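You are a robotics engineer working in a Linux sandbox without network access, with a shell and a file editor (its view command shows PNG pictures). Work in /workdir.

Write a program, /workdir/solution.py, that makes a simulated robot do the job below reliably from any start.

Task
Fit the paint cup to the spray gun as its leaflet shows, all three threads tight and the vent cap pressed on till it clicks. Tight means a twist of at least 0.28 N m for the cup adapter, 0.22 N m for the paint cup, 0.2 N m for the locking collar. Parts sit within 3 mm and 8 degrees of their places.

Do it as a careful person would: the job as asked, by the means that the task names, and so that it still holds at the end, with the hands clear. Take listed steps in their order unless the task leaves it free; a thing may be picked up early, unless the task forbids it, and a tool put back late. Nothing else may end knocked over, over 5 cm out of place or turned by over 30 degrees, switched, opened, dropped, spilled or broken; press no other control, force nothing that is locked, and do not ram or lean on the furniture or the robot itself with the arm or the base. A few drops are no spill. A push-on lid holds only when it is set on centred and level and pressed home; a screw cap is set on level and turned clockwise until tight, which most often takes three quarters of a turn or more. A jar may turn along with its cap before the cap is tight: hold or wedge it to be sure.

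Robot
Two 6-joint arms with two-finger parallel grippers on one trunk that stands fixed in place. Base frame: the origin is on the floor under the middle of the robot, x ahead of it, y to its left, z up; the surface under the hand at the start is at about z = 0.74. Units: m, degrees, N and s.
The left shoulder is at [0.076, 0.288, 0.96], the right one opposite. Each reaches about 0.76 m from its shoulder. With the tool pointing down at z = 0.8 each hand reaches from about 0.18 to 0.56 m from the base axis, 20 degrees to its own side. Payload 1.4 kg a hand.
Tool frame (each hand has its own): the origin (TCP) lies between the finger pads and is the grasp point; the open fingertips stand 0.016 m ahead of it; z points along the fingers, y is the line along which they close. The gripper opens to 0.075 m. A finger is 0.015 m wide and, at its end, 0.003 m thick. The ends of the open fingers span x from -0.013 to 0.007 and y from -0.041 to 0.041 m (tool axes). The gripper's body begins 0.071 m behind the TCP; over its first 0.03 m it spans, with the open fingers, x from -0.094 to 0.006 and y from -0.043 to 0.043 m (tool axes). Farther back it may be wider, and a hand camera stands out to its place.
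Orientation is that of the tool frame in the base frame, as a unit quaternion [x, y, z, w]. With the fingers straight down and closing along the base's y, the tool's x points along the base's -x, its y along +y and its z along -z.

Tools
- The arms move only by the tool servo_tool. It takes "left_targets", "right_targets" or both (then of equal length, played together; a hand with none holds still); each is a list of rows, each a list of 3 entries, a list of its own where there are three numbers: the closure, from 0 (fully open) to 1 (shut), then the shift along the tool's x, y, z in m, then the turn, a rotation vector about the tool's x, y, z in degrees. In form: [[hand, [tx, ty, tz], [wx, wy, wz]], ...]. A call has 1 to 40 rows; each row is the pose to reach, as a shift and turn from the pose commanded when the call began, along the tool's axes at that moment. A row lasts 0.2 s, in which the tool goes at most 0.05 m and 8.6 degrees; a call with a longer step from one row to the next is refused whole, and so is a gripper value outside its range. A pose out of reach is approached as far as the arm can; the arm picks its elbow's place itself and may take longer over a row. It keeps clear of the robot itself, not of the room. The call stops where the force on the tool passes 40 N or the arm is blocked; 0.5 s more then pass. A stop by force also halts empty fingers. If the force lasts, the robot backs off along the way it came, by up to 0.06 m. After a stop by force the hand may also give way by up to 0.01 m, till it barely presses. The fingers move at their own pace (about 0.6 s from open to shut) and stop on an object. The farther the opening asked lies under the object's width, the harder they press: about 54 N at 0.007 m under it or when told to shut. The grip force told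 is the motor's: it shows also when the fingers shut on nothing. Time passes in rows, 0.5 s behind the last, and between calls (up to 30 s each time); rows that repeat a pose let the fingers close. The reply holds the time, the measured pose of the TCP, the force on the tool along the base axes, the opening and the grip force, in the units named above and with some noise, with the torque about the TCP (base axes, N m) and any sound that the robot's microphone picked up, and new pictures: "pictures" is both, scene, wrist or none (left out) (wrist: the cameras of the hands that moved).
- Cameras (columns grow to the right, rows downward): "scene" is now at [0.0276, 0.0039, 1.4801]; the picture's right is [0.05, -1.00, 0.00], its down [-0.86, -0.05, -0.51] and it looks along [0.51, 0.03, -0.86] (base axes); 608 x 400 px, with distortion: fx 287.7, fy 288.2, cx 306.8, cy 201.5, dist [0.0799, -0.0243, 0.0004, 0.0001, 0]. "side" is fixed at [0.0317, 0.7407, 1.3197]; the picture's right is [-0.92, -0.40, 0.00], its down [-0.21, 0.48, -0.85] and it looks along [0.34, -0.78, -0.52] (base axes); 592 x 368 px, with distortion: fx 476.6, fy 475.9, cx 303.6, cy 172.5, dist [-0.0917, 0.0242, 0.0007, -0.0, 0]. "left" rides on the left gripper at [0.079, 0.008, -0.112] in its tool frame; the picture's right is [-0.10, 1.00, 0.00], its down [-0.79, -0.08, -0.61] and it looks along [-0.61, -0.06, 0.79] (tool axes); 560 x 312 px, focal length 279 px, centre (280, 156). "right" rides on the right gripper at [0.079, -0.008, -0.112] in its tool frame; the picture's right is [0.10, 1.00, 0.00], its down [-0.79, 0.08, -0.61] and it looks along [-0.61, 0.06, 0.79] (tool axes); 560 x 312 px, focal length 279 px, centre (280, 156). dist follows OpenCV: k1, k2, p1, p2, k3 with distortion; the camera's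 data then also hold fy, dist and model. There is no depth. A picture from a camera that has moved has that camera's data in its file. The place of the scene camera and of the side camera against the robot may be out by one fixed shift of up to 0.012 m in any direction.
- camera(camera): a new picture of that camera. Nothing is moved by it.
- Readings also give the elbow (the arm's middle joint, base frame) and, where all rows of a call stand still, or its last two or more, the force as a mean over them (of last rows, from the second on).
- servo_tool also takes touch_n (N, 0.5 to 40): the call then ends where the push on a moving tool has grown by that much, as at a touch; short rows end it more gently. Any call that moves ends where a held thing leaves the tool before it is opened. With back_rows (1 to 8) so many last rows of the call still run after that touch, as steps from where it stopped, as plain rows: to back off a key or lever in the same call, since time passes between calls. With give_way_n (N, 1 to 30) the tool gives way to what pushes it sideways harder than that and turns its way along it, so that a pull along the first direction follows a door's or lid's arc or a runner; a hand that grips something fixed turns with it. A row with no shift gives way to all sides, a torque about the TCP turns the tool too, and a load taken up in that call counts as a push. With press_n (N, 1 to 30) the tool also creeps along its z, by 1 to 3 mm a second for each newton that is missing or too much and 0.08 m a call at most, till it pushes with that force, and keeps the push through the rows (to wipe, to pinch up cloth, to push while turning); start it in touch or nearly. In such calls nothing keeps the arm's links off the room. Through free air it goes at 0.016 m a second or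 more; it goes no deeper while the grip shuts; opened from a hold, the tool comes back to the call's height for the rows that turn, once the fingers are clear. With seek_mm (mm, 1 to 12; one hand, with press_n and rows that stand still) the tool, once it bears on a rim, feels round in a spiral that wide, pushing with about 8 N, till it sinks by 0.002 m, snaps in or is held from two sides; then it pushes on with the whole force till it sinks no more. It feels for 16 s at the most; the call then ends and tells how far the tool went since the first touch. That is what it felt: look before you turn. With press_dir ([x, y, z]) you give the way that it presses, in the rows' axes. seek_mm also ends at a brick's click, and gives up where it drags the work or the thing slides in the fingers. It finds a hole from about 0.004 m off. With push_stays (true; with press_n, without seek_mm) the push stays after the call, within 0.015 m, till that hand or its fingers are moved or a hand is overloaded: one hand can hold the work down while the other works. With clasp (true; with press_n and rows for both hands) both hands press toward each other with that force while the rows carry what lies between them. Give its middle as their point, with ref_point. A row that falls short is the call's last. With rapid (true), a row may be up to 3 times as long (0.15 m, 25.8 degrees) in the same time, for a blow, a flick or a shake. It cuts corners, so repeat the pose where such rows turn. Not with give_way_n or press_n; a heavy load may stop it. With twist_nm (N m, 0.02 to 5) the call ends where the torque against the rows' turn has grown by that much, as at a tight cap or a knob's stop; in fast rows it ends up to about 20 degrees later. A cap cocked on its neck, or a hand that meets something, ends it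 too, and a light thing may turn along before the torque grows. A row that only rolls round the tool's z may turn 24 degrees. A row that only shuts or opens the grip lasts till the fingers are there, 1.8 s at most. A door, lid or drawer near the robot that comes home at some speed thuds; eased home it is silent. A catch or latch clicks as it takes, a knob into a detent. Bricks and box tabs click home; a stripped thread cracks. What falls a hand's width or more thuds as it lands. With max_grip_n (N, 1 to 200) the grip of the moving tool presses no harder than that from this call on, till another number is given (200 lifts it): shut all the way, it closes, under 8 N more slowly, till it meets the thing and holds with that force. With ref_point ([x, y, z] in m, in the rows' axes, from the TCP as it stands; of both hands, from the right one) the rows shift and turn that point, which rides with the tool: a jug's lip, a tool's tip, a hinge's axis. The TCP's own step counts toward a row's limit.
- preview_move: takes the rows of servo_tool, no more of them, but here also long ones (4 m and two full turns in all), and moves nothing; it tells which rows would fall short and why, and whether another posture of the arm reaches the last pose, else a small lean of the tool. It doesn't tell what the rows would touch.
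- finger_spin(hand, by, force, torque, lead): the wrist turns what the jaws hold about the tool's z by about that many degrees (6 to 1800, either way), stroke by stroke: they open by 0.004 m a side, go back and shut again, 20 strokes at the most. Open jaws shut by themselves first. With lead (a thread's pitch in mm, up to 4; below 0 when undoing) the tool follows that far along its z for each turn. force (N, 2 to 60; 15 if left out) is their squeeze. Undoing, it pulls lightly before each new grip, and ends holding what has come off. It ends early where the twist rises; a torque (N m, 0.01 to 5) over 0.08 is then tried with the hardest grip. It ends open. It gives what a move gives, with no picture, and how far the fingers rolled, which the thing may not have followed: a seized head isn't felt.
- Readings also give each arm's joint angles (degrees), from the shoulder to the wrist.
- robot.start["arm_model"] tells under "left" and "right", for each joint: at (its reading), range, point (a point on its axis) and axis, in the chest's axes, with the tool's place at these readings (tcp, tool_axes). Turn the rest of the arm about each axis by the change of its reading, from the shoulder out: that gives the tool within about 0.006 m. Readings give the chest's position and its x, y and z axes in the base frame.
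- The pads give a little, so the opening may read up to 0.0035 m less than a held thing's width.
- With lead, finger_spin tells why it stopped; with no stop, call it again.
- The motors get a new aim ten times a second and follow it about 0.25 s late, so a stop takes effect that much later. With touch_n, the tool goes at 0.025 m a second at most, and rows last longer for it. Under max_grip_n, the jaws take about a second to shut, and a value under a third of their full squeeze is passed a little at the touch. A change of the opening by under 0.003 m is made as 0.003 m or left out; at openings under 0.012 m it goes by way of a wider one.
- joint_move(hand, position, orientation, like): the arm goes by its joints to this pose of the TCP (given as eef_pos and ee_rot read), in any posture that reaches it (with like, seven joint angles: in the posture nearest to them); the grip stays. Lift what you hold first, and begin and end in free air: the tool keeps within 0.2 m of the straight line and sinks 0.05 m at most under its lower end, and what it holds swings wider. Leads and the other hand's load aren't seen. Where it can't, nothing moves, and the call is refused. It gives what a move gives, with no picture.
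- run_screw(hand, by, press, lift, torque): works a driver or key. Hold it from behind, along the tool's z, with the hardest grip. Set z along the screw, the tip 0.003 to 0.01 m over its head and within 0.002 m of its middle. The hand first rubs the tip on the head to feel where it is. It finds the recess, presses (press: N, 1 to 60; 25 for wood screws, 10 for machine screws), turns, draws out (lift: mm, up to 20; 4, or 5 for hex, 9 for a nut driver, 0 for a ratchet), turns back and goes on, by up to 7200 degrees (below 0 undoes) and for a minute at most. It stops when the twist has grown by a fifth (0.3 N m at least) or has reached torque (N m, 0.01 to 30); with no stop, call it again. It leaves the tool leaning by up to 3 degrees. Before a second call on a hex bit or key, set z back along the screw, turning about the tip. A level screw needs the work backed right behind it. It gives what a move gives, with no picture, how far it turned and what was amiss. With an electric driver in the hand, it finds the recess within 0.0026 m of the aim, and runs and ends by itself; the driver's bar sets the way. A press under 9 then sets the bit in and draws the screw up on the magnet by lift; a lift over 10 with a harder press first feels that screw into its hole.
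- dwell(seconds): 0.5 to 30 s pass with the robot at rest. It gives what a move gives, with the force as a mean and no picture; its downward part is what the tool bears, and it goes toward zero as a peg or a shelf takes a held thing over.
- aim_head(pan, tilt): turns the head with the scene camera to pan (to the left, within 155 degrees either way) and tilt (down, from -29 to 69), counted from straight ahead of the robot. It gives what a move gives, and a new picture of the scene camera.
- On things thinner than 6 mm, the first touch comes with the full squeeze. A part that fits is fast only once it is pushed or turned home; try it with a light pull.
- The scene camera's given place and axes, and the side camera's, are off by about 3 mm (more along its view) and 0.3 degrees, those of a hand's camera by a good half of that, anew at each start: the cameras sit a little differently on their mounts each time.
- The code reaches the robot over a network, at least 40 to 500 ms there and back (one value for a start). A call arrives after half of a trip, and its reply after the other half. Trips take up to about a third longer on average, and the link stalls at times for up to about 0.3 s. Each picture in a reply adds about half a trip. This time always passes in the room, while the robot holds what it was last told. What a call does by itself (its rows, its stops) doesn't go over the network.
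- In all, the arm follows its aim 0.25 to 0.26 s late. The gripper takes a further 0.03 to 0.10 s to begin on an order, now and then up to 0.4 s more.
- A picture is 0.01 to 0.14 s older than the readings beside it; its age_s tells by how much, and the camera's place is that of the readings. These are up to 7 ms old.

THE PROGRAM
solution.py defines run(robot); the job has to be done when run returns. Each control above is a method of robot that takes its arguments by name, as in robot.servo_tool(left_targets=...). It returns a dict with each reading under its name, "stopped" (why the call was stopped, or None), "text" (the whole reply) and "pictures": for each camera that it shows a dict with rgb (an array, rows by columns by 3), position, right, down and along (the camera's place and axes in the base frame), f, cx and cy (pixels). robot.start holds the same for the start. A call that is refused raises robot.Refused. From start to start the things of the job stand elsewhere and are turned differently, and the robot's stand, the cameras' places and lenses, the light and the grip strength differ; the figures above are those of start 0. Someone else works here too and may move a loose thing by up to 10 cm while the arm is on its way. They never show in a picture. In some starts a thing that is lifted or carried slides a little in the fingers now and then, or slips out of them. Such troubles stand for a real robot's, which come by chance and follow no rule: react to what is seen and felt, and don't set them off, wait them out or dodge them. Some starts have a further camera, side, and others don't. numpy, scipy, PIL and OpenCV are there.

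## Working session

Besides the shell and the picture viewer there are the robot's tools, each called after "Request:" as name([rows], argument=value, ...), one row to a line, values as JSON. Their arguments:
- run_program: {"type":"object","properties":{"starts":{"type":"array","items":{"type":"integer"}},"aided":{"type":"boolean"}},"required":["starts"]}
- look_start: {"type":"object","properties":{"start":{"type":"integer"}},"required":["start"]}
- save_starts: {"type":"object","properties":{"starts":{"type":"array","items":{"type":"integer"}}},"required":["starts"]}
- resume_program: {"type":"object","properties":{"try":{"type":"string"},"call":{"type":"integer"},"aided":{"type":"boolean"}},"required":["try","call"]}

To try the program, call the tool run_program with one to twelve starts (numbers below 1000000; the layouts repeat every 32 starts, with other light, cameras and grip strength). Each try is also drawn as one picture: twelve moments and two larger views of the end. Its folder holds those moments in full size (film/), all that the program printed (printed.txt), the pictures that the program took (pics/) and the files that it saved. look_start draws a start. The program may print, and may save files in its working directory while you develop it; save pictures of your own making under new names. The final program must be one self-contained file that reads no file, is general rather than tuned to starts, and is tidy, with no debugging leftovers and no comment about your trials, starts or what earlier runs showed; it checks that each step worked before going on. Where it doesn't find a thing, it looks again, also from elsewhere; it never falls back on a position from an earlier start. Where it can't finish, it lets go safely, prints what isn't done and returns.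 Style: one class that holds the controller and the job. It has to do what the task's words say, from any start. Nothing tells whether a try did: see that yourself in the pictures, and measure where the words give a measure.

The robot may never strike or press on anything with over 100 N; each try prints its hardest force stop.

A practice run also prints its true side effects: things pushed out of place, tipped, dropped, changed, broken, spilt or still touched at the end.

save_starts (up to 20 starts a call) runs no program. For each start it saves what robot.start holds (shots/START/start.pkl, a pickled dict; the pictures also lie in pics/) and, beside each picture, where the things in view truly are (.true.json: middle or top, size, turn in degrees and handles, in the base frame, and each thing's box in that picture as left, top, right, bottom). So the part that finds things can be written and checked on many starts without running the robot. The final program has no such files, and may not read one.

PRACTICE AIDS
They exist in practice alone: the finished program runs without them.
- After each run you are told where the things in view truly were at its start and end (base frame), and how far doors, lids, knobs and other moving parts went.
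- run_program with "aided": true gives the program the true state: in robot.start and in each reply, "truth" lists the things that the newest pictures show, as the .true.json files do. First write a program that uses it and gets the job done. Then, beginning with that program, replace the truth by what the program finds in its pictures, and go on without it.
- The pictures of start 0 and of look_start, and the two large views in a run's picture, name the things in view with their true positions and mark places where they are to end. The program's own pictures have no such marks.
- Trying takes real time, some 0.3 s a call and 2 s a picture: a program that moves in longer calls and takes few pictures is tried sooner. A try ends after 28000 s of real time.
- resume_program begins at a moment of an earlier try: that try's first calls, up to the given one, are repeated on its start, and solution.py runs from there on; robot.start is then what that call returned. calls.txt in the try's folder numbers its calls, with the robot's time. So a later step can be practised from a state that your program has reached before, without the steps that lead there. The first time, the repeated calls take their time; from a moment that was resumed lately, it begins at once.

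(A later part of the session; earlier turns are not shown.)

```bash
cd /workdir; sed -n 700,960p job.py; cat devj.py full.py
```

```text
    def bring(self, name, hand):
        """Carry the held part to just over the gun, with the hand on its own side."""
        way = self.held[hand].way
        hinges = poses_round(self.seat(name), BEARINGS, way.pitch[0], way.level[0])[1][:, :, 1]
        costs = self.seating_costs(name, way)[list(SIDE).index(hand), 0] - hinges @ pointing(-45 * SIDE[hand], 0)[:, 1]
        self.carry(hand, self.seat(name, self.headroom(name) + 0.014), costs)

    def watch(self, name, hand):
        """Measure the held part against the gun: in its own hand's camera, and from two sides in the other's."""
        watching = self.look_round(OTHER[hand], self.in_hand(hand).origin, 0.19, 12)
        own, thing = self.check_grip(hand), self.in_hand(hand)
        groups = line_up(thing, self.stack, own, watching, 0.009)
        self.held[hand].thing = in_tool(thing, *self.pose(hand))
        self.note("line", name, groups, [own, *watching], hand)
        return self.offset(name, thing)

    def steer(self, name, hand, rise):
        """Move the held part, upright, to a height over its seat."""
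        thing, goal = self.in_hand(hand), self.seat(name, rise)
        turn, shift = swing(thing.axis, goal.axis), goal.origin - thing.origin
        self.slide(hand, shift, turn * (np.linalg.norm(turn) > 0.008), thing.origin, max(0.001, np.linalg.norm(shift) / 6))
        return self.offset(name, self.in_hand(hand))

    def enter(self, name, hand):
        """Dab the held part on its mate, lifting and aiming anew each time, until it slips in."""
        entry, up = PARTS[name].entry, self.stack[0].axis
        for rise in (0.005, 0.002, 0.002):
            side, height, _ = self.steer(name, hand, entry + rise)
            self.show(hand, "  hover")
            if np.linalg.norm(side) < 0.0006 and height < entry + 0.0035:
                break
        self.slide(hand, -(height - entry + 0.005) * up - 0.5 * side, step=0.001)
        for dab in range(10):
            side, height, _ = self.offset(name, self.in_hand(hand))
            if height > entry - 0.002 and (self.read_pose(hand)[0] - self.aim[hand][0]) @ up < 0.003:
                self.slide(hand, -0.003 * up, step=0.001)
                side, height, _ = self.offset(name, self.in_hand(hand))
            self.show(hand, f"dab {dab}")
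            if height < entry - 0.002:
                return True
            place, axes = self.aim[hand]
            rises = (0.005, 0.009, 0.009, 0.006, 0.004, 0.002, 0.001, 0.0) if dab < 9 else (0.005, 0.01)
            self.play(hand, [(place - 0.5 * side + rise * up, axes) for rise in rises])
        return False

    def set_on(self, name, hand):
        """Line the held part up with its mate, let it slip in as far as it goes, and let go."""
        kit, lowered = PARTS[name], 0
        for _ in range(12):
            side, height, lean = self.watch(name, hand)
            inside = height < kit.entry - 0.0015 and np.linalg.norm(side) < 0.003
            if inside and (height < kit.proud + 0.002 or lowered > 1):
                self.let_go(hand, self.held[hand].radius)
                return self.withdraw(hand)
            if inside:
                self.steer(name, hand, height)
            elif np.linalg.norm(side) > 0.004 or lean > 6:
                self.slide(hand, max(0.0, self.headroom(name) + 0.008 - height) * UP, step=0.005)
                self.steer(name, hand, self.headroom(name) + 0.008)
                continue
            elif not self.enter(name, hand):
                continue
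            self.lower(hand, -self.stack[0].axis, self.offset(name, self.in_hand(hand))[1], self.stack[0].origin)
            self.relax(hand)
            lowered += 1
        raise Setback(f"the {name} does not slip onto its mate")

    def inspect(self, name, hand):
        """Measure how a part sits on the gun, and return the views; none if it is not there."""
        kit, under = PARTS[name], self.seat(name, PARTS[name].proud)
        self.park(OTHER[hand])
        views = self.look_round(hand, under.origin + 0.7 * kit.shape.high * UP, 0.19, 20)
        search(self.stack, views, 0.008, [under])
        tried = [self.seat(name, rise) for rise in np.arange(0, self.headroom(name) + 0.004, 0.004)]
        thing = max(tried, key=lambda thing: search([thing], views, 0.003, self.stack))
        groups = [group(self.stack, 0.002, 0.7), group([thing], 0.002, 4)]
        groups[0].first_axis = UP
        fit(groups, views, (3, 2, 2, 1.5, 1.5))
        score = rating(thing, views, self.stack)
        self.note("inspect", name, groups, views, score)
        if score < LIKELY:
            return []
        self.loose[name] = thing
        return views

    # ------------------------------------------------------------ screwing and pressing

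    def twist(self, hand, count=1):
        """The torque about the gun's axis with which the gripped part resists a clockwise turn."""
        inlet, torques = self.stack[0], []
        for reading in range(count):
            if reading:
                self.call("dwell", seconds=0.5)
            lever = self.pose(hand)[0] - inlet.origin
            torques.append((self.reply[hand + "_torque"] + np.cross(lever, self.reply[hand + "_ft_force"])) @ inlet.axis)
        return np.mean(torques)

    def swivel(self, hand, degrees, **options):
        """Turn a hand about the gun's axis, anticlockwise."""
        inlet = self.stack[0]
        return self.slide(hand, np.zeros(3), np.radians(degrees) * inlet.axis, inlet.origin, **options)

    def room_to_turn(self, plan):
        (u, v), hinge = across(self.stack[0].axis), self.pose(plan.hand)[1][:, 1]
        return (np.degrees(np.arctan2(-hinge @ u, hinge @ v)) - plan.first + plan.arc + 60) % 360 - 60

    def draw_near(self, name, hand, pose_at, views):
        """Come up to a part on the gun, checking where it is from close by; `pose_at` gives the tool's pose for it."""
        self.park(OTHER[hand])
        place, axes = pose_at()
        self.travel(hand, place + self.way_out(hand, place, axes, OPEN * (1 - self.closure[hand])), axes)
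        if not self.sight(hand, [*self.stack, self.loose[name]], [], views, 0.3):
            raise Setback("the gun is no longer where it was")
        self.approach(hand, *pose_at())

    def take_hold(self, plan, force, rise):
        """Turn the open hand back to its first bearing and grip the part there."""
        self.swivel(plan.hand, plan.arc - self.room_to_turn(plan))
        self.settle(plan.hand, *poses_round(self.seat(plan.name, rise), plan.first, plan.pitch, plan.level), 0.0015)
        self.set_opening(plan.hand, 0, force)
        if abs(self.width(plan.hand) - 2 * plan.radius + 0.001) > 0.004:
            self.let_go(plan.hand, plan.radius)
            raise Setback(f"the {plan.name} is not where it should be on the gun")

    def screw(self, plan, rise, views):
        """Run a part down its thread with a light grip, then tighten it in small steps with a firm one."""
        kit, hand, turned, idle = PARTS[plan.name], plan.hand, 0.0, []
        self.note("turning", plan)
        if plan.arc < 20:
            raise NoWay(f"neither hand can turn the {plan.name}")
        self.closure[hand] = 1 - min(1, (2 * plan.radius + RELEASE_PLAY) / OPEN)
        self.draw_near(plan.name, hand, lambda: poses_round(self.seat(plan.name, rise), plan.first - plan.arc / 2,
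                                                            plan.pitch, plan.level), views)
        for _ in range(4 + int(360 * (kit.turns + 1) / plan.arc)):
            self.take_hold(plan, SPIN_GRIP, max(0.0, rise - kit.proud * turned / (360 * kit.turns)))
            self.slide(hand, -0.003 * self.stack[0].axis)
            snug = False
            while not snug and (room := self.room_to_turn(plan)) > 10:
                stopped = self.swivel(hand, -room, twist_nm=0.1)
                turned += room - self.room_to_turn(plan)
                self.show(hand, f"turn {turned:.0f} tw {self.twist(hand):.2f}")
                if not stopped:
                    idle.append(self.twist(hand))
                    break
                self.swivel(hand, -4)
                snug = self.twist(hand, 2) > np.median(idle or [0.05]) + 0.07
                self.show(hand, f"  snug {snug} tw {self.twist(hand):.2f}")
            self.let_go(hand, plan.radius)
            if snug and self.tighten(plan, kit.twist + np.clip(np.median(idle or [0.05]), 0.03, 0.12) + 0.08):
                return self.withdraw(hand)
        raise Setback(f"the {plan.name} turns without getting tight")

    def tighten(self, plan, wanted):
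        hand, twist = plan.hand, 0.0
        self.take_hold(plan, FULL_GRIP if plan.radius < 0.02 else FIRM_GRIP, 0.0)
        while twist < wanted and self.room_to_turn(plan) > max(3, plan.arc - 70):
            self.swivel(hand, -float(np.clip((wanted - twist) / 0.06, 1.5, 4)))
            twist = self.twist(hand)
            if twist > wanted - 0.05:
                twist = self.twist(hand, 4)
            self.show(hand, f"tight {plan.arc - self.room_to_turn(plan):.1f} tw {twist:.2f}")
        self.let_go(hand, plan.radius)
        return twist >= wanted

    def press_home(self, name, hand, views):
        """Push a part down with the shut fingertips, harder and harder until it clicks."""
        def top():
            return self.seat(name, PARTS[name].shape.high).origin

        rise = self.offset(name, self.loose[name])[1]
        frames = pointing(*combinations(np.arange(-100, 101, 10), np.arange(10, 70, 2.5)))
        q = self.solve(hand, top() + 0.02 * UP - frames @ PUSHING_TIP, frames)
        cost = -frames[:, 2, 2] ** 2 + 0.1 * shortfall(self.slack(hand, q), 15)
        axes = frames[np.argmin(cost + 9 * ((self.slack(hand, q) < 6) | (self.clearance(hand, q, 0) < 0.005)))]
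        self.closure[hand] = 1.0
        self.draw_near(name, hand, lambda: (top() + (rise + 0.002) * UP - axes @ PUSHING_TIP, axes), views)
        place = top() - axes @ PUSHING_TIP
        for force in range(3, 37, 3):
            stopped = self.lean_on(hand, place, axes, np.outer([force - 2, force - 1, force, force], -UP), PUSHING_TIP)
            self.show(hand, f"press {force} {(self.pose(hand)[0] + self.pose(hand)[1] @ PUSHING_TIP - top()) * 1000}")
            if self.clicked or stopped:
                break
        if not stopped:
            self.lean_on(hand, place, axes, np.outer(np.arange(force, -1, -3), -UP), PUSHING_TIP)
        self.slide(hand, 0.03 * UP, step=0.008)

    # ------------------------------------------------------------ the steps

    def recover(self, setback):
        """After a setback, leave both hands empty and in free air."""
        print(f"Setback: {setback}.")
        self.note("SETBACK", setback)
        for hand in SIDE:
            with suppress(Setback):
                if self.held[hand]:
                    self.unload(hand)
                if self.clearance(hand, self.joints(hand), self.width(hand)) < 0.012:
                    self.withdraw(hand)

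    def unload(self, hand):
        """Let go of a part on the gun if it is in its mate, and otherwise set it down on the board."""
        grip = self.held[hand]
        side, height, _ = self.offset(grip.name, self.in_hand(hand))
        if np.linalg.norm(side) < 0.004 and height < PARTS[grip.name].entry - 0.0015:
            return self.let_go(hand, grip.radius)
        if np.linalg.norm(side) < 0.05:
            self.slide(hand, max(0.0, self.headroom(grip.name) + 0.015 - height) * UP, step=0.005)
        self.set_down(hand)

    def fit_part(self, name):
        """Take a part from wherever it is to its seat, and make it fast there."""
        kit, plan = PARTS[name], self.plan_turning(name)
        begun, fast, self.clicked = False, not (kit.twist or kit.clicks), False
        for _ in range(12):
            try:
                for hand in SIDE:
                    if self.held[hand]:
                        self.unload(hand)
                views = self.inspect(name, plan.hand) if begun else []
                if not views:
                    hand, begun = self.fetch(name), True
                    self.bring(name, hand)
                    self.set_on(name, hand)
                    continue
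                side, rise, lean = self.offset(name, self.loose[name])
                fast |= kit.clicks and self.clicked
                if rise > kit.proud + 0.002 or np.linalg.norm(side) > 0.003 or lean > 6:
                    grip = self.plan_grip(name, onto_gun=True)
                    self.grasp(grip, views)
                    self.set_on(name, grip.hand)
                elif fast and rise < 0.002:
                    del self.loose[name]
                    return self.stack.append(self.seat(name))
                elif kit.twist:
                    self.screw(plan, max(rise, 0.0), views)
                    fast = True
                else:
                    self.press_home(name, plan.hand, views)
            except Setback as setback:
                self.recover(setback)
        raise Setback(f"the {name} could not be fitted")

    def run(self):
        to_do = list(PARTS)
        try:
            self.take_stock(self.survey())
            self.clear_the_way()
            while to_do:
                self.fit_part(to_do[0])
                print(f"The {to_do.pop(0)} is fitted.")
                self.checkpoint()
        except (Setback, self.robot.Refused) as setback:
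            self.recover(setback)
            print(f"Not done: {', '.join(to_do)}.")
        for hand in SIDE:
            with suppress(Setback):
                self.park(hand)
from job import *
import pickle, os, json, copy, time, traceback
from PIL import Image
np.set_printoptions(precision=1,suppress=True,linewidth=200)
def truth_body(name,t,axis=UP):
    sh=PARTS[name].shape; return body(sh,np.array(t['centre'])-sh.middle*np.array(axis),axis)
def leaflet_block(t):
    x,y,z=t['centre']; ax=about(2,np.radians(t['yaw']+90)); foot=np.array([x,y,0.74])-ax@[0.0965,0,0]
    return box((0,-0.21,0),(0.05,0.21,0.3),foot,ax@about(1,np.radians(27)))
def draw(view,things,nudge=0,size=240,others=(),half=None,at=None):
    t=things[0]; at=middle(t) if at is None else at; c=project(view,at+nudge); half=(half or t.shape.reach*1.15)*view.focal/max(0.05,(at-view.eye)@view.axes[:,2])*(1+0.25*np.linalg.norm((c-view.centre)/view.focal)); s=size/2/half
    M=np.array([[-s,0,size/2+s*c[0]],[0,-s,size/2+s*c[1]]]) if view.camera in SIDE else np.array([[s,0,size/2-s*c[0]],[0,s,size/2-s*c[1]]])
    im=cv2.warpAffine(view.rgb,M,(size,size),flags=cv2.INTER_CUBIC); im=(255*(im/255.)**0.7).astype(np.uint8)
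    for t in things:
        e=seen_outline(t,view,[o for o in list(things)+list(others) if o is not t]); uv=(project(view,t.origin+e.points+nudge))@M[:,:2].T+M[:,2]
        for p,r in zip(uv,e.rim): cv2.circle(im,(int(round(p[0]*8)),int(round(p[1]*8))),5,(255,0,255) if r else (0,255,255),-1,8,3)
    return im
def sheet(ims,n=6,name='/workdir/tmp/m.png'):
    ims=list(ims)
    if not ims: return
    while len(ims)%n: ims.append(ims[0]*0)
    Image.fromarray(np.vstack([np.hstack(ims[i:i+n]) for i in range(0,len(ims),n)])).save(name)
SHAPES={'boss':BOSS,'spigot':SPIGOT,**{k:v.shape for k,v in PARTS.items()}}
class P(pickle.Pickler):
    def persistent_id(s,o):
        if isinstance(o,Record):
            for k,v in SHAPES.items():
                if o is v: return k
class U(pickle.Unpickler):
    def persistent_load(s,k): return SHAPES[k]
def dump(o,f):
    with open(f,'wb') as g: P(g).dump(o)
def undump(f):
    with open(f,'rb') as g: return U(g).load()
def revive(v):
    if isinstance(v.rgb,bytes): v.rgb=cv2.imdecode(np.frombuffer(v.rgb,np.uint8),1)
    v.image=cv2.GaussianBlur(v.rgb.astype(np.float32),(0,0),0.6); v.maps={}; return v
def short(k): return k.split()[-1]
NOISE=('left_','right_','clock','chest','head','left joints allow','right joints allow','hardest press','stops so far')
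class Dev(SprayGunJob):
    def __init__(s,robot):
        super().__init__(robot); s.T={}; s.n=0; s.ims=[]; s.views=[]; s.calls=[]; s.f=open('log.txt','w'); s.truth(); s.name=None; s.t0=time.time()
    def truth(s):
        for t in s.reply.get('truth',[]): s.T[t['name']]={**t,'n':s.n}
    def say(s,*a): print(f"[{s.n} {s.reply['clock']:.0f}]",*a,file=s.f,flush=True)
    def call(s,c,**k):
        r=super().call(c,**k); s.n+=1; s.truth(); s.calls.append((c,k,{a:b for a,b in r.items() if a not in('pictures','truth')},dict(s.aim)))
        t=[l for l in r['text'].split('\n') if l.strip() and not l.startswith(NOISE)]
        if t: s.say('   >',' | '.join(t)[:400])
        return r
    def preview(s,rows):
        t=super().preview(rows); s.n+=1; s.calls.append(('preview',rows,dict(s.calls[-1][2] if s.calls else {}),dict(s.aim)))
        if 'short by' in t: s.say('   PREVIEW',' | '.join(l for l in t.split('\n') if l.strip() and not l.startswith(NOISE))[:300])
        return t
    def view(s,c,p):
        v=super().view(c,p); v.eye0=v.eye; v.n=s.n; w=copy.copy(v); w.stack=[copy.copy(t) for t in s.stack]; w.held={h:t and s.in_hand(h) for h,t in s.held.items()}; del w.image,w.maps; w.T=dict(s.T); w.name=s.name
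        w.rgb=cv2.imencode('.png',v.rgb)[1].tobytes(); w.loose={k:body(t.shape,t.origin,t.axis) for k,t in s.loose.items()}; s.views.append(w); return v
    def pic(s,im,text):
        cv2.putText(im,text,(2,12),0,0.42,(255,255,0)); s.ims.append(im)
    def off(s,name,t):
        if name not in s.T or 'spray gun' not in s.T: return ''
        return f"vs truth {((middle(t)-s.stack[0].origin)-(np.array(s.T[name]['centre'])-s.T['spray gun']['centre']-[0,0.017,0.046]))*1000} tilt {s.T[name]['tilt']} age {s.n-s.T[name]['n']}"
    def note(s,what,*a):
        if what=='inlet': s.say(what,a[0].origin*1000,'sup %.2f'%a[1],a[2],{h:np.degrees(e[:6]) for h,e in s.errors.items()})
        elif what=='spot':
            name,t,vs,near=a
            if t is None: return s.say('spot',short(name),'NONE',len(vs))
            s.say('close' if near else 'spot',short(name),'%.2f'%t.score,(middle(t)-s.stack[0].origin)*1000,'tilt %.0f'%degrees_between(t.axis,UP),s.off(name,t))
            if near:
                for v in vs: s.pic(draw(v,[t],size=200,half=t.shape.reach*1.4),f'{s.n} close {t.score:.2f}')
        elif what=='gone':
            if a[1]<0.4: s.say(what,short(a[0]),'%.2f'%a[1])
        elif what=='later':
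            if a[2]<60: s.say(what,short(a[0]),'%.1f'%a[1],a[2])
        elif what=='plan':
            G,c,pc=a; name,h,w,ax,g=G.name,G.hand,G.way[0],G.axes,G.goal; s.say(what,short(name),h,'r %.0f pitch %d level %.1f contact %.1f play %.0f cost %.1f/%.1f'%(w.radius*1000,w.pitch,w.level*1000,w.contact*1000,G.play*1000,pc,c),'z',ax[:,2]*100,'' if g is None else f'GOAL {(middle(g)-s.stack[0].origin)*1000} {g.axis*100}')
        elif what=='sight':
            sc,g,vs=a; s.say(what,'%.2f sup %.2f'%(sc,g.support),'moved',(g.pivot-g.first_pivot)*1000,'own',(g.pivot-vs[0].eye)*1000); s.pic(draw(vs[0],g.things[::-1],size=200,half=g.things[-1].shape.reach*1.4),f'{s.n} sight {sc:.2f}')
        elif what=='grip':
            h,tr=a; i=int(np.argmax([t[0] for t in tr])); d=(middle(tr[i][1])-middle(s.in_hand(h)))*1000; s.gripnote=f"own {tr[i][0]:.2f} {(0,-8,8,-16,16,-24,24)[i]} {np.linalg.norm(d):.1f}"
        elif what=='line':
            name,gs,vs,h=a; t=gs[1].things[0]; side,ht,lean=s.offset(name,t)
            s.say(what,short(name),s.gripnote,'sup %.2f %.2f'%(gs[0].support,gs[1].support),'at',(side+ht*UP)*1000,'lean %.1f'%lean,'gun',np.degrees(s.stack[0].axis[:2]),s.off(name,t))
            for v in vs: s.pic(draw(v,gs[1].things+s.stack,size=200,at=gs[1].things[0].origin,half=max(0.025,gs[1].things[0].shape.reach*1.2)),f'{s.n} {short(name)}')
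        elif what=='inspect':
            name,gs,vs,sc=a; t=gs[1].things[0]; side,ht,lean=s.offset(name,t)
            s.say(what,short(name),'%.2f sup %.2f %.2f'%(sc,gs[0].support,gs[1].support),'at',(side+ht*UP)*1000,'lean %.1f'%lean,'gun',np.degrees(s.stack[0].axis[:2]),s.off(name,t))
            for v in vs: s.pic(draw(v,[t]+s.stack,size=200,half=max(0.025,t.shape.reach*1.3)),f'{s.n} insp {sc:.2f}')
        elif what=='turning': p=a[0]; s.say(what,p.hand,'pitch',p.pitch,'level %.1f'%(p.level*1000),'arc',p.arc)
        else: s.say(what,*a)
    def show(s,h,tag=''):
        p,R=s.read_pose(h); r=s.reply; x=''
        if s.held[h]: x=(s.in_hand(h).origin-s.seat(s.held[h].name).origin)*1000
        s.say(tag,'part',x,'tcp',s.pose(h)[0]*1000,'lag',(p-s.aim[h][0])*1000,'F',r[h+'_ft_force'],'T',r[h+'_torque'],'w',r[h+'_grip_width'],r[h+'_finger_force'])
    def fit_part(s,name):
        s.name=name; s.checkpoint(); s.say('====',name,'real %.0f'%(time.time()-s.t0)); return super().fit_part(name)
    def checkpoint(s,**extra):
        dump(({k:v for k,v in vars(s).items() if k not in('robot','reply','ims','views','calls','f','t0')},extra),f'cp{s.n}.pkl')
    def restore(s,f):
        d,extra=undump(f); vars(s).update(d); return extra
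    def close(s):
        dump(s.views,'views.pkl'); pickle.dump(s.calls,open('calls.pkl','wb'))
        for i in range(0,len(s.ims),35): sheet(s.ims[i:i+35],7,f'sheet{i//35}.png')
    def go(s,f=None):
        try: (f or s.run)()
        except BaseException: s.say('CRASH',traceback.format_exc()); raise
        finally: s.say('END real %.0f'%(time.time()-s.t0)); s.close()
from devj import *
def run(robot):
    Dev(robot).go()
```

```bash
cd /workdir; cat vis.py parts.py
```

```text
from geo import *

# ---------------------------------------------------------------- turned parts and their outlines
CELL = 0.00025


def solid(profile, colour):
    """A solid of revolution from its (radius, height) corners in mm, listed anticlockwise."""
    corners = np.array(profile, float) / 1000
    low, high, radius = corners[:, 1].min(), corners[:, 1].max(), corners[:, 0].max()
    steps = np.roll(corners, -1, axis=0) - corners
    r, z = np.meshgrid(np.arange(0, radius + 0.02, CELL), np.arange(low - 0.02, high + 0.02, CELL), indexing="ij")
    field, inside = np.full(r.shape, 1.0), np.zeros(r.shape, bool)
    for (r0, z0), (dr, dz) in zip(corners, steps):
        if r0 == 0 and dr == 0:
            continue
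        t = np.clip(((r - r0) * dr + (z - z0) * dz) / (dr * dr + dz * dz), 0, 1)
        field = np.minimum(field, np.hypot(r - r0 - t * dr, z - z0 - t * dz))
        if dz:
            inside ^= ((z0 > z) != (z0 + dz > z)) & (r < r0 + (z - z0) * dr / dz)
    return Record(corners=corners, steps=steps, normals=unit(steps[:, ::-1] * [1, -1]), low=low, high=high,
                  radius=radius, middle=(low + high) / 2, reach=np.hypot(radius, (high - low) / 2),
                  field=np.where(inside, -field, field).astype(np.float32), samples={}, colour=colour,
                  two_way=np.allclose(*(sorted(map(tuple, np.c_[corners[:, 0], z].round(5)))
                                        for z in (corners[:, 1], low + high - corners[:, 1]))))


def body(shape, origin, axis=UP):
    return Record(shape=shape, origin=np.array(origin, float), axis=np.array(axis, float))


def middle(thing):
    return thing.origin + thing.shape.middle * thing.axis


def distance(thing, points):
    """Signed distance of points from a body's surface."""
    shape, offset = thing.shape, points - thing.origin
    z = offset @ thing.axis
    i = np.sqrt(np.maximum(np.einsum("...i,...i", offset, offset) - z * z, 0)) / CELL
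    j = (z - shape.low + 0.02) / CELL
    ic, jc = np.minimum(i, shape.field.shape[0] - 1), np.clip(j, 0, shape.field.shape[1] - 1)
    return shape.field[(ic + 0.5).astype(int), (jc + 0.5).astype(int)] + np.hypot(i - ic, j - jc) * CELL


def hidden(points, rays, thing, count=40):
    """Which rays, leaving the points, pass through the body."""
    offset = middle(thing) - points
    along = np.einsum("ni,ni->n", offset, rays)
    half = np.sqrt(np.maximum(thing.shape.reach ** 2 - np.einsum("ni,ni->n", offset, offset) + along ** 2, 0))
    near = np.flatnonzero((half > 0) & (along + half > 0))
    result = np.zeros(len(points), bool)
    if len(near):
        t = np.linspace(np.maximum(along - half, 0.0005)[near], (along + half)[near], count, axis=1)
        result[near] = distance(thing, points[near, None] + t[..., None] * rays[near, None]).min(1) < -0.00022
    return result


def outline_samples(shape, spacing):
    """Rows of (corner, share of the next side, angle or nan for a side's own limb)."""
    if spacing not in shape.samples:
        rows = []
        for i, ((r, _), step) in enumerate(zip(shape.corners, shape.steps)):
            if r > 0:
                n = max(10, int(2 * np.pi * r / spacing))
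                rows += [(i, 0, (k + 0.5) * 2 * np.pi / n, 0) for k in range(n)]
            if shape.normals[i, 0] > 0.1:
                n = int(np.linalg.norm(step) / spacing + 0.3)
                rows += [(i, (k + 0.5) / n, 0, side) for k in range(n) for side in (-1, 1)]
        shape.samples[spacing] = np.array(rows).T
    return shape.samples[spacing]


def outline(thing, eye, spacing):
    """The edges of a body that an eye sees, in the body's own axes (u, v, axis)."""
    shape, frame = thing.shape, np.array([*across(thing.axis), thing.axis])
    eye = frame @ (eye - thing.origin)
    out, bearing = np.hypot(*eye[:2]) + 1e-9, np.arctan2(eye[1], eye[0])
    index, share, angle, side = outline_samples(shape, spacing)
    index = index.astype(int)
    r, z = (shape.corners[index] + share[:, None] * shape.steps[index]).T
    after, before = shape.normals[index], shape.normals[index - 1]
    limb = side != 0
    cos = (after[:, 0] * r - after[:, 1] * (eye[2] - z)) / (np.maximum(after[:, 0], 0.01) * out)
    angle = np.where(limb, side * np.arccos(np.clip(cos, -1, 1)), angle)
    facing = [n[:, 0] * (out * np.cos(angle) - r) + n[:, 1] * (eye[2] - z) > 0 for n in (before, after)]
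    convex = before[:, 0] * after[:, 1] - before[:, 1] * after[:, 0] > 0
    crease = facing[0] & facing[1] & ~limb
    keep = np.where(limb, np.abs(cos) < 1, crease | (convex & (facing[0] | facing[1])))
    radial = np.c_[np.cos(angle + bearing), np.sin(angle + bearing), np.zeros(len(r))]
    points = radial * r[:, None] + z[:, None] * UP
    keep[keep] = ~hidden(points[keep], unit(eye - points[keep]), body(shape, np.zeros(3)))
    tangent = np.where(limb[:, None], radial * -after[:, 1:] + after[:, :1] * UP, np.cross(UP, radial))
    mean = np.where(limb[:, None], after, after + before)
    normal = radial * mean[:, :1] + mean[:, 1:] * UP
    points, tangent, normal = points[keep], tangent[keep], unit(normal[keep])
    beside = points + 0.001 * normal
    rim = ~crease[keep] & ~hidden(beside, unit(beside - eye), body(shape, np.zeros(3)), 24)
    return Record(points=points @ frame, tangent=tangent @ frame, normal=normal @ frame, rim=rim,
                  crease=crease[keep], index=index[keep], share=share[keep], radial=radial[keep] @ frame)


def hand_distance(points, width):
    """Rough signed distance of points, in tool axes, from the two fingers and their rail."""
    x, y, z = points[..., 0], np.abs(points[..., 1]) - width / 2, points[..., 2]
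    finger = np.maximum.reduce([-y, y - finger_thickness(z), z - 0.016, x - 0.007, 0.7 * (finger_back(z) - x),
                                -0.085 - z])
    rail = np.maximum.reduce([z + 0.06, -0.09 - z, x - 0.008, -0.1 - x, y + width / 2 - 0.062])
    return np.minimum(finger, rail)


def behind_hand(points, eye, hand):
    """Which points a hand (place, axes, opening) hides from the eye."""
    place, axes, width = hand
    points, eye = (points - place) @ axes, (eye - place) @ axes
    result = np.zeros(len(points), bool)
    for level in width / 2 + np.array([0, 0.003, 0.008, 0.014, 0.02]):
        for side in (-1, 1):
            t = (side * (level + 1e-5) - points[:, 1]) / (eye[1] - points[:, 1] + 1e-9)
            crossing = points + t[:, None] * (eye - points)
            crossing[:, 1] = side * (level + 0.0015)
            result |= (t > 0) & (t < 1) & (hand_distance(crossing, width) < 0.0012)
    for level in (-0.06, -0.085):
        t = (level - points[:, 2]) / (eye[2] - points[:, 2] + 1e-9)
        result |= (t > 0) & (t < 1) & (hand_distance(points + t[:, None] * (eye - points), width) < 0.002)
    return result


def behind_box(points, eye, block):
    start, way = (points - block.centre) @ block.axes, (eye - points) @ block.axes
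    crossings = (np.array([[-1], [1]])[..., None] * (block.half - 0.003) - start) / (way + 1e-12)
    enter, leave = crossings.min(0).max(1), crossings.max(0).min(1)
    return (enter < leave) & (enter > 0) & (enter < 1)


def in_sight(view, points):
    """Which points show in a view, past the hands and the fixed things."""
    keep = in_picture(view, project(view, points)) & ((points - view.eye) @ view.axes[:, 2] > 0.03)
    for block in view.blocks:
        keep[keep] = ~behind_box(points[keep], view.eye, block)
    for hand in view.hands:
        near = segment_distance(view.eye, points, hand[0] - 0.04 * hand[1][:, 2]) < 0.14
        keep[keep & near] = ~behind_hand(points[keep & near], view.eye, hand)
    return keep


def project(view, points):
    local = (points - view.eye) @ view.axes
    return local[..., :2] / np.maximum(local[..., 2:], 0.01) * view.focal + view.centre


def in_picture(view, pixels, margin=3):
    height, width = view.rgb.shape[:2]
    return ((pixels > margin) & (pixels < [width - 1 - margin, height - 1 - margin])).all(-1)


def sample(image, pixels):
    """The image's values at an array of pixel places, rows by columns by 2."""
    return cv2.remap(image, pixels.astype(np.float32), None, cv2.INTER_LINEAR, borderMode=cv2.BORDER_REPLICATE)


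def seen_outline(thing, view, others=(), pixels=3.0):
    """The part of a body's outline that shows in a view, past the hands and other bodies."""
    metres = pixels * np.linalg.norm(middle(thing) - view.eye) / view.focal
    edge = outline(thing, view.eye, 0.001 * 1.5 ** round(np.log(metres / 0.001) / np.log(1.5)))
    points = thing.origin + edge.points
    keep, edge.whole = in_sight(view, points), len(points)
    for other in others:
        keep[keep] = ~hidden(points[keep], unit(view.eye - points[keep]), other, 24)
    for name, value in vars(edge).items():
        if name != "whole":
            setattr(edge, name, value[keep])
    return edge


def edge_map(view):
    """Per pixel, how clear an edge it is, as a vector at twice the edge normal's angle."""
    if "edges" not in view.maps:
        mixed = view.image @ np.float32([[1 / 3, 0.87, -0.5], [1 / 3, -0.87, -0.5], [1 / 3, 0, 1]])
        dx, dy = (cv2.Sobel(mixed, -1, *order, scale=1 / 8) for order in ((1, 0), (0, 1)))
        xx, yy, xy = (dx * dx).sum(2), (dy * dy).sum(2), (dx * dy).sum(2)
        strength = np.sqrt(xx + yy) + 1e-6
        crest = (strength / cv2.dilate(strength, np.ones((3, 3)))) ** 2
        clear = crest * strength / (strength + 0.03 * cv2.blur(mixed[..., 0], (5, 5)) + 1.5)
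        view.maps["edges"] = np.dstack([xx - yy, 2 * xy]) * (clear / strength ** 2)[..., None]
    return view.maps["edges"]


def colour_map(view, colour):
    """Per pixel, from 0 to 1, how well it suits a colour: ranges of hue, saturation and brightness."""
    if colour not in view.maps:
        hue, saturation, value = cv2.split(cv2.cvtColor(view.image / np.float32(255), cv2.COLOR_RGB2HSV))
        saturation = saturation * value / (value + 0.03)
        suits = np.ones_like(hue)
        for level, (low, high), soft in zip(((hue + 60) % 360 - 60, saturation, value), colour, (6, 0.12, 0.1)):
            suits *= np.clip(0.5 + np.minimum(level - low, high - level) / soft, 0, 1)
        view.maps[colour] = suits
    return view.maps[colour]


def response(thing, view, others, radius):
    """How well a body's outline and colour suit the picture, for each shift of up to so many pixels."""
    edge = seen_outline(thing, view, others)
    if len(edge.points) < 4:
        return np.zeros((2 * radius + 1,) * 2, np.float32), 0, edge.whole
    pixels, normals, _ = outline_pixels(view, thing.origin + edge.points, edge)
    low = np.floor(pixels.min(0)).astype(int) - 3
    size = np.ceil(pixels.max(0)).astype(int) + 4 - low
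    stencil = np.zeros((size[1], size[0], 3), np.float32)
    marks = [(pixels, 0, normals[:, 0] ** 2 - normals[:, 1] ** 2), (pixels, 1, 2 * normals.prod(1)),
             (pixels - 1.5 * normals, 2, 0.2 + 0.2 * edge.rim), (pixels + 2 * normals, 2, -0.3 * edge.rim)]
    even = 1 / (np.exp(8 * (normals @ normals.T - 1)).sum(1) + 0.03 * len(pixels))
    for places, channel, weights in marks:
        column, row = np.round(places - low).astype(int).T
        np.add.at(stencil, (row, column, channel), weights * even / even.mean())
    cut = np.float32([[1, 0, radius - low[0]], [0, 1, radius - low[1]]])
    patch = np.dstack([cv2.warpAffine(layer, cut, tuple(size + 2 * radius), flags=cv2.INTER_NEAREST)
                       for layer in (edge_map(view), colour_map(view, thing.shape.colour))])
    return cv2.matchTemplate(patch, stencil, cv2.TM_CCORR), len(pixels), edge.whole


def best_shift(terms, span, everything):
    """The shift, up to a span, that suits the pictures best; a term is bodies, a view and the shift's sign."""
    steps = np.linspace(-span, span, 21)
    shifts = np.column_stack(combinations(steps, steps, steps))
    shifts = shifts[np.linalg.norm(shifts, axis=1) < 1.05 * span]
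    total, count = np.zeros(len(shifts)), 10
    for things, view, sign in terms:
        pivot = middle(things[-1])
        moves = project(view, pivot + sign * shifts) - project(view, pivot)
        radius = int(min(np.abs(moves).max(), 90)) + 2
        found = [response(thing, view, [t for t in everything if t is not thing], radius) for thing in things]
        blur = 0.6 + (0.5 * view.slack + 0.03 * span) * view.focal / np.linalg.norm(pivot - view.eye)
        scores = cv2.GaussianBlur(sum(one[0] for one in found), (0, 0), 0.7)
        scores = cv2.GaussianBlur(cv2.dilate(scores, np.ones((2 * int(blur / 1.5) + 1,) * 2)), (0, 0), blur / 2)
        total += sample(scores, moves[None] + radius)[0]
        count += sum(one[1] for one in found)
    total = total / count - 0.03 * (shifts ** 2).sum(1) / span ** 2
    return shifts[total.argmax()], total.max()


def search(things, views, span, others=()):
    """Shift bodies together, by up to a span, to where they suit all the views best."""
    shift, score = best_shift([(things, view, 1) for view in views], span, [*things, *others])
    for thing in things:
        thing.origin = thing.origin + shift
    return score


def outline_pixels(view, points, edge):
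    """An outline in a picture: its pixels, outward normals, and how far a shift of a point moves it along them."""
    pixels = project(view, points)
    normals = unit((project(view, points + 0.0005 * edge.tangent) - pixels)[:, ::-1] * [1, -1])
    local = (points - view.eye) @ view.axes
    pull = np.c_[normals, -(normals * local[:, :2]).sum(1) / local[:, 2]] @ view.axes.T * (view.focal / local[:, 2:])
    sign = np.where((pull * edge.normal).sum(1) < 0, -1.0, 1.0)[:, None]
    return pixels, normals * sign, pull * sign


def edge_offsets(view, pixels, normals, reach):
    """Look along each normal for a step in the picture: its offset in pixels and how clear it is."""
    pitch = 0.5 if reach <= 4 else 1.0
    offsets = np.arange(-reach - 2 * pitch, reach + 2.1 * pitch, pitch)
    line = pixels[:, None] + offsets[:, None] * normals[:, None]
    sideways = (normals[:, ::-1] * [1, -1])[:, None]
    values = sum(sample(view.image, line + k * sideways) for k in (-1.0, 0.0, 1.0)) / 3
    slope = (values[:, 2:] - values[:, :-2]) / (2 * pitch)
    grey = slope.mean(2)
    strength = np.sqrt(grey ** 2 + 1.5 * ((slope - grey[..., None]) ** 2).sum(2))
    left, mid, right = strength[:, :-2], strength[:, 1:-1], strength[:, 2:]
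    clear = mid / (mid + 0.03 * values[:, 2:-2].mean((1, 2))[:, None] + 1.5)
    merit = clear * ((mid >= left) & (mid > right)) * np.exp(-0.5 * (offsets[2:-2] / (0.6 * reach)) ** 2)
    rows, best = np.arange(len(pixels)), merit.argmax(1)
    left, mid, right = left[rows, best], mid[rows, best], right[rows, best]
    fine = np.clip(0.5 * (right - left) / np.maximum(2 * mid - left - right, 1e-6), -0.5, 0.5)
    return offsets[best + 2] + fine * pitch, clear[rows, best] * (merit[rows, best] > 0)


def group(things, spread=0.01, lean=20.0):
    """Bodies that move as one, with how far (m, degrees) they may be from where they are now."""
    pivot = middle(things[-1])
    return Record(things=things, pivot=pivot, first_pivot=pivot, first_axis=things[0].axis,
                  spread=spread, lean=np.radians(lean), support=0.0, seen=0.0, shares=[])


def displace(things, shift, turn, pivot):
    for thing in things:
        thing.origin, thing.axis = pivot + shift + turn @ (thing.origin - pivot), turn @ thing.axis


def fit(groups, views, reaches=(4, 3, 2, 2), others=(), nudges=0.0):
    """Move the groups until their outlines lie on the pictures' edges; each camera may give a little."""
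    first = 5 * len(groups)
    nudges, edges = np.zeros((len(views), 3)) + nudges, {}
    everything = [thing for one in groups for thing in one.things] + list(others)
    for step, reach in enumerate(reaches):
        normal, pulls = np.zeros((first + nudges.size,) * 2), np.zeros(first + nudges.size)
        for g, one in enumerate(groups):
            u, v = across(one.things[0].axis)
            tally = np.zeros((len(views), 3))
            for k, view in enumerate(views):
                columns = np.r_[5 * g:5 * g + 5, first + 3 * k:first + 3 * k + 3]
                for thing in one.things:
                    key = id(thing), k
                    if step % 2 == 0:
                        rest = [other for other in everything if other is not thing]
                        edges[key] = seen_outline(thing, view, rest, 4.0 if reach > 4 else 2.5), thing.axis
                    edge, axis = edges[key]
                    tally[k, 2] += edge.whole
                    if len(edge.points) < 4:
                        continue
                    points = thing.origin + edge.points @ rot(swing(axis, thing.axis)).T
                    pixels, normals, pull = outline_pixels(view, points + nudges[k], edge)
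                    offset, clear = edge_offsets(view, pixels, normals, reach)
                    weight = 4 * (clear / reach) ** 2 / (1 + (offset / (0.3 * reach)) ** 2) ** 2
                    lever = np.cross(points - one.pivot, pull)
                    slope = np.c_[pull, lever @ u, lever @ v, pull]
                    normal[np.ix_(columns, columns)] += (slope.T * weight) @ slope
                    pulls[columns] += slope.T @ (weight * offset)
                    tally[k, :2] += clear @ np.exp(-offset ** 2), len(offset)
            one.support, one.seen = tally[:, 0].sum() / (tally[:, 1].sum() + 5), tally[:, 1].sum()
            one.shares = tally
            back, own = swing(one.things[0].axis, one.first_axis), np.arange(5 * g, 5 * g + 5)
            prior = np.r_[np.ones(3) * one.spread, one.lean, one.lean] ** -2.0
            normal[own, own] += prior
            pulls[own] += prior * np.r_[one.first_pivot - one.pivot, back @ u, back @ v]
        prior, own = np.repeat([view.slack for view in views], 3) ** -2.0, np.arange(first, len(pulls))
        normal[own, own] += prior
        pulls[own] -= prior * nudges.ravel()
        change = np.linalg.solve(normal, pulls)
        nudges += change[first:].reshape(-1, 3)
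        for one, step_of in zip(groups, change[:first].reshape(-1, 5)):
            displace(one.things, step_of[:3], rot(step_of[3:] @ np.array(across(one.things[0].axis))), one.pivot)
            one.pivot = one.pivot + step_of[:3]
    return nudges


def line_up(held, stack, own, watching, span):
    """Measure a held body against a stack, in its own hand's view and in views from the other hand."""
    everything = [held, *stack]
    shift = best_shift([(stack, own, -1)] + [([held], view, 1) for view in watching], span, everything)[0]
    for thing in stack:
        thing.origin = thing.origin - shift
    for view in watching:
        view.eye, view.slack = view.eye - shift, 0.003
    groups, own.slack = [group(stack, 0.002, 0.7), group([held], 0.002, 6)], 0.0002
    groups[0].first_axis = UP
    for view, nudge in zip([own, *watching], fit(groups, [own, *watching], (3, 2, 2, 1.5, 1.5))):
        view.eye = view.eye - nudge
    return groups
from vis import *

# ---------------------------------------------------------------- the kit, in the leaflet's order
# Colours are ranges of hue (degrees), saturation and brightness.
ANY = (-999, 999)
RED, ORANGE = ((-15, 17), (0.4, 9), ANY), ((16, 33), (0.52, 9), ANY)
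BRASS, YELLOW = ((27, 50), (0.6, 9), ANY), ((39, 62), (0.54, 9), ANY)
GREEN, BLUE = ((68, 150), (0.25, 9), ANY), ((205, 245), (0.3, 9), ANY)
WHITE, GREY, BLACK = (ANY, (-9, 0.24), (0.45, 9)), (ANY, (-9, 0.2), (0.12, 0.78)), (ANY, (-9, 0.4), (-9, 0.36))
WOOD, STEEL = ((22, 48), (0.22, 0.62), (0.2, 9)), (ANY, (-9, 0.25), ANY)
PINCH = np.array([-0.001, 0.0, 0.010])
FINGER_CORNERS = np.array([[0.006, 0, 0.016], [-0.007, 0, 0.016], [0.007, 0, 0], [-0.02, 0, -0.003]])


def ways_to_pinch(shape, bands, lowest):
    """Grips on a part: the radius pinched, the fingers' angle to its axis, the level on that axis between
    the pads, how long the line of contact is, and whether the fingertips stay high enough to seat the part."""
    rows = []
    for number, (radius, low, high) in enumerate(bands):
        band, shut, opened = np.arange(low, high + 1e-6, 0.0005), *hand_balls(2 * radius + np.array([0.002, 0.012]))
        for pitch in range(-180, 180, 10 if number else 5):
            up = pointing(0, pitch)[2]
            least = lowest + ((PINCH - FINGER_CORNERS) @ up).max()
            for level in least + np.arange(-25, 15) * max(0.0015, (high - low) / (4 if number else 9)):
                x, _, z = (PINCH + (band - level)[:, None] * up).T
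                contact = 0.0005 * ((x > -0.008) & (x < 0.006) & (z > -0.012) & (z < 0.0155)).sum()
                thing = body(shape, PINCH - level * up, up)
                if contact >= 0.004 and all((distance(thing, balls) - HAND_BALLS[:, 3]).min() > room
                                            for balls, room in ((shut, 0), (opened, 0.003))):
                    rows.append((radius, pitch, level, contact, number == 0 and level >= least and abs(pitch) <= 90))
    return np.rec.fromrecords(rows, names="radius, pitch, level, contact, seats")


def part(colour, profile, seat, entry, bands, lowest, proud=0, twist=0.0, turns=0, clicks=False):
    """Lengths in mm. The part's foot is `seat` over the inlet's boss when home, `entry` where it meets its mate,
    and `proud` of its seat before it is screwed or pressed. Bands to pinch are radius, from and to; these and
    the `lowest` the fingertips may go count from the foot."""
    shape = solid(profile, colour)
    return Record(shape=shape, seat=seat / 1000, entry=(entry - seat) / 1000, proud=proud / 1000, twist=twist,
                  turns=turns, clicks=clicks, grips=ways_to_pinch(shape, np.array(bands) / 1000, lowest / 1000))


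BOSS = solid([(0, -11), (10.8, -11), (10.8, 0), (0, 0)], RED)
SPIGOT = solid([(3.4, 0), (6, 0), (6, 14.6), (4.8, 16), (3.4, 16)], STEEL)
PARTS = {
    "sealing ring": part(GREEN, [(6.1, 0), (10.9, 0), (10.9, 8), (6.1, 8)],
                         seat=0, entry=16, bands=[(10.9, 0, 8)], lowest=1.2),
    "cup adapter": part(BRASS, [(6.3, 0), (13.4, 0), (13.4, 14), (9.3, 14), (9.3, 26), (6.3, 26)],
                        seat=8, entry=16, bands=[(13.4, 0, 14), (9.3, 14, 26)], lowest=2, proud=3, twist=0.28, turns=3),
    "plug filter": part(ORANGE, [(0, 0), (4.9, 0), (6, 1.1), (6, 3.8), (6, 10), (6, 14), (6, 20.2), (6, 22.9),
                                 (4.9, 24), (0, 24)],
                        seat=22, entry=34, bands=[(6, 1, 23)], lowest=13),
    "paint cup": part(GREY, [(9.4, 0), (13.1, 0), (13.1, 12.3), (25.7, 22.3), (25.7, 62), (22.9, 62), (22.9, 22.6),
                             (9.4, 20)],
                      seat=22, entry=34, bands=[(25.7, 23, 62), (13.1, 0, 12)], lowest=26, proud=4, twist=0.22, turns=2),
    "cup liner": part(WHITE, [(0, 0), (20.7, 0), (22.7, 2), (22.7, 36), (26, 36), (26, 45), (20.1, 45), (20.1, 3),
                              (0, 3)],
                      seat=48, entry=80.3, bands=[(26, 36, 45), (22.7, 4, 35)], lowest=35),
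    "paint strainer": part(YELLOW, [(16.7, 0), (19.8, 0), (19.8, 8.8), (25.9, 8.8), (25.9, 17), (16.7, 17)],
                           seat=84.2, entry=93, bands=[(25.9, 8.8, 17)], lowest=8),
    "cup lid": part(BLUE, [(0, 0), (16.3, 0), (16.3, 6), (25.9, 6), (25.9, 9.8), (10.7, 9.8), (10.7, 20.5),
                           (5.5, 20.5), (5.5, 27.7), (4.6, 29), (0, 29)],
                    seat=95.2, entry=101.2, bands=[(10.7, 9.8, 20.5), (25.9, 6, 10)], lowest=11.5),
    "locking collar": part(BLACK, [(26.5, 0), (29.1, 0), (29.1, 37), (17.7, 37), (17.7, 32.5), (26.5, 32.5)],
                           seat=72.5, entry=105, bands=[(29.1, 0, 37)], lowest=4, proud=6, twist=0.2, turns=2),
    "vent cap": part(RED, [(5.8, 0), (9.9, 0), (9.9, 11.8), (8, 14), (0, 14), (0, 11), (5.8, 11)],
                     seat=115.7, entry=124.2, bands=[(9.9, 0, 12)], lowest=2, proud=3, clicks=True),
}
```

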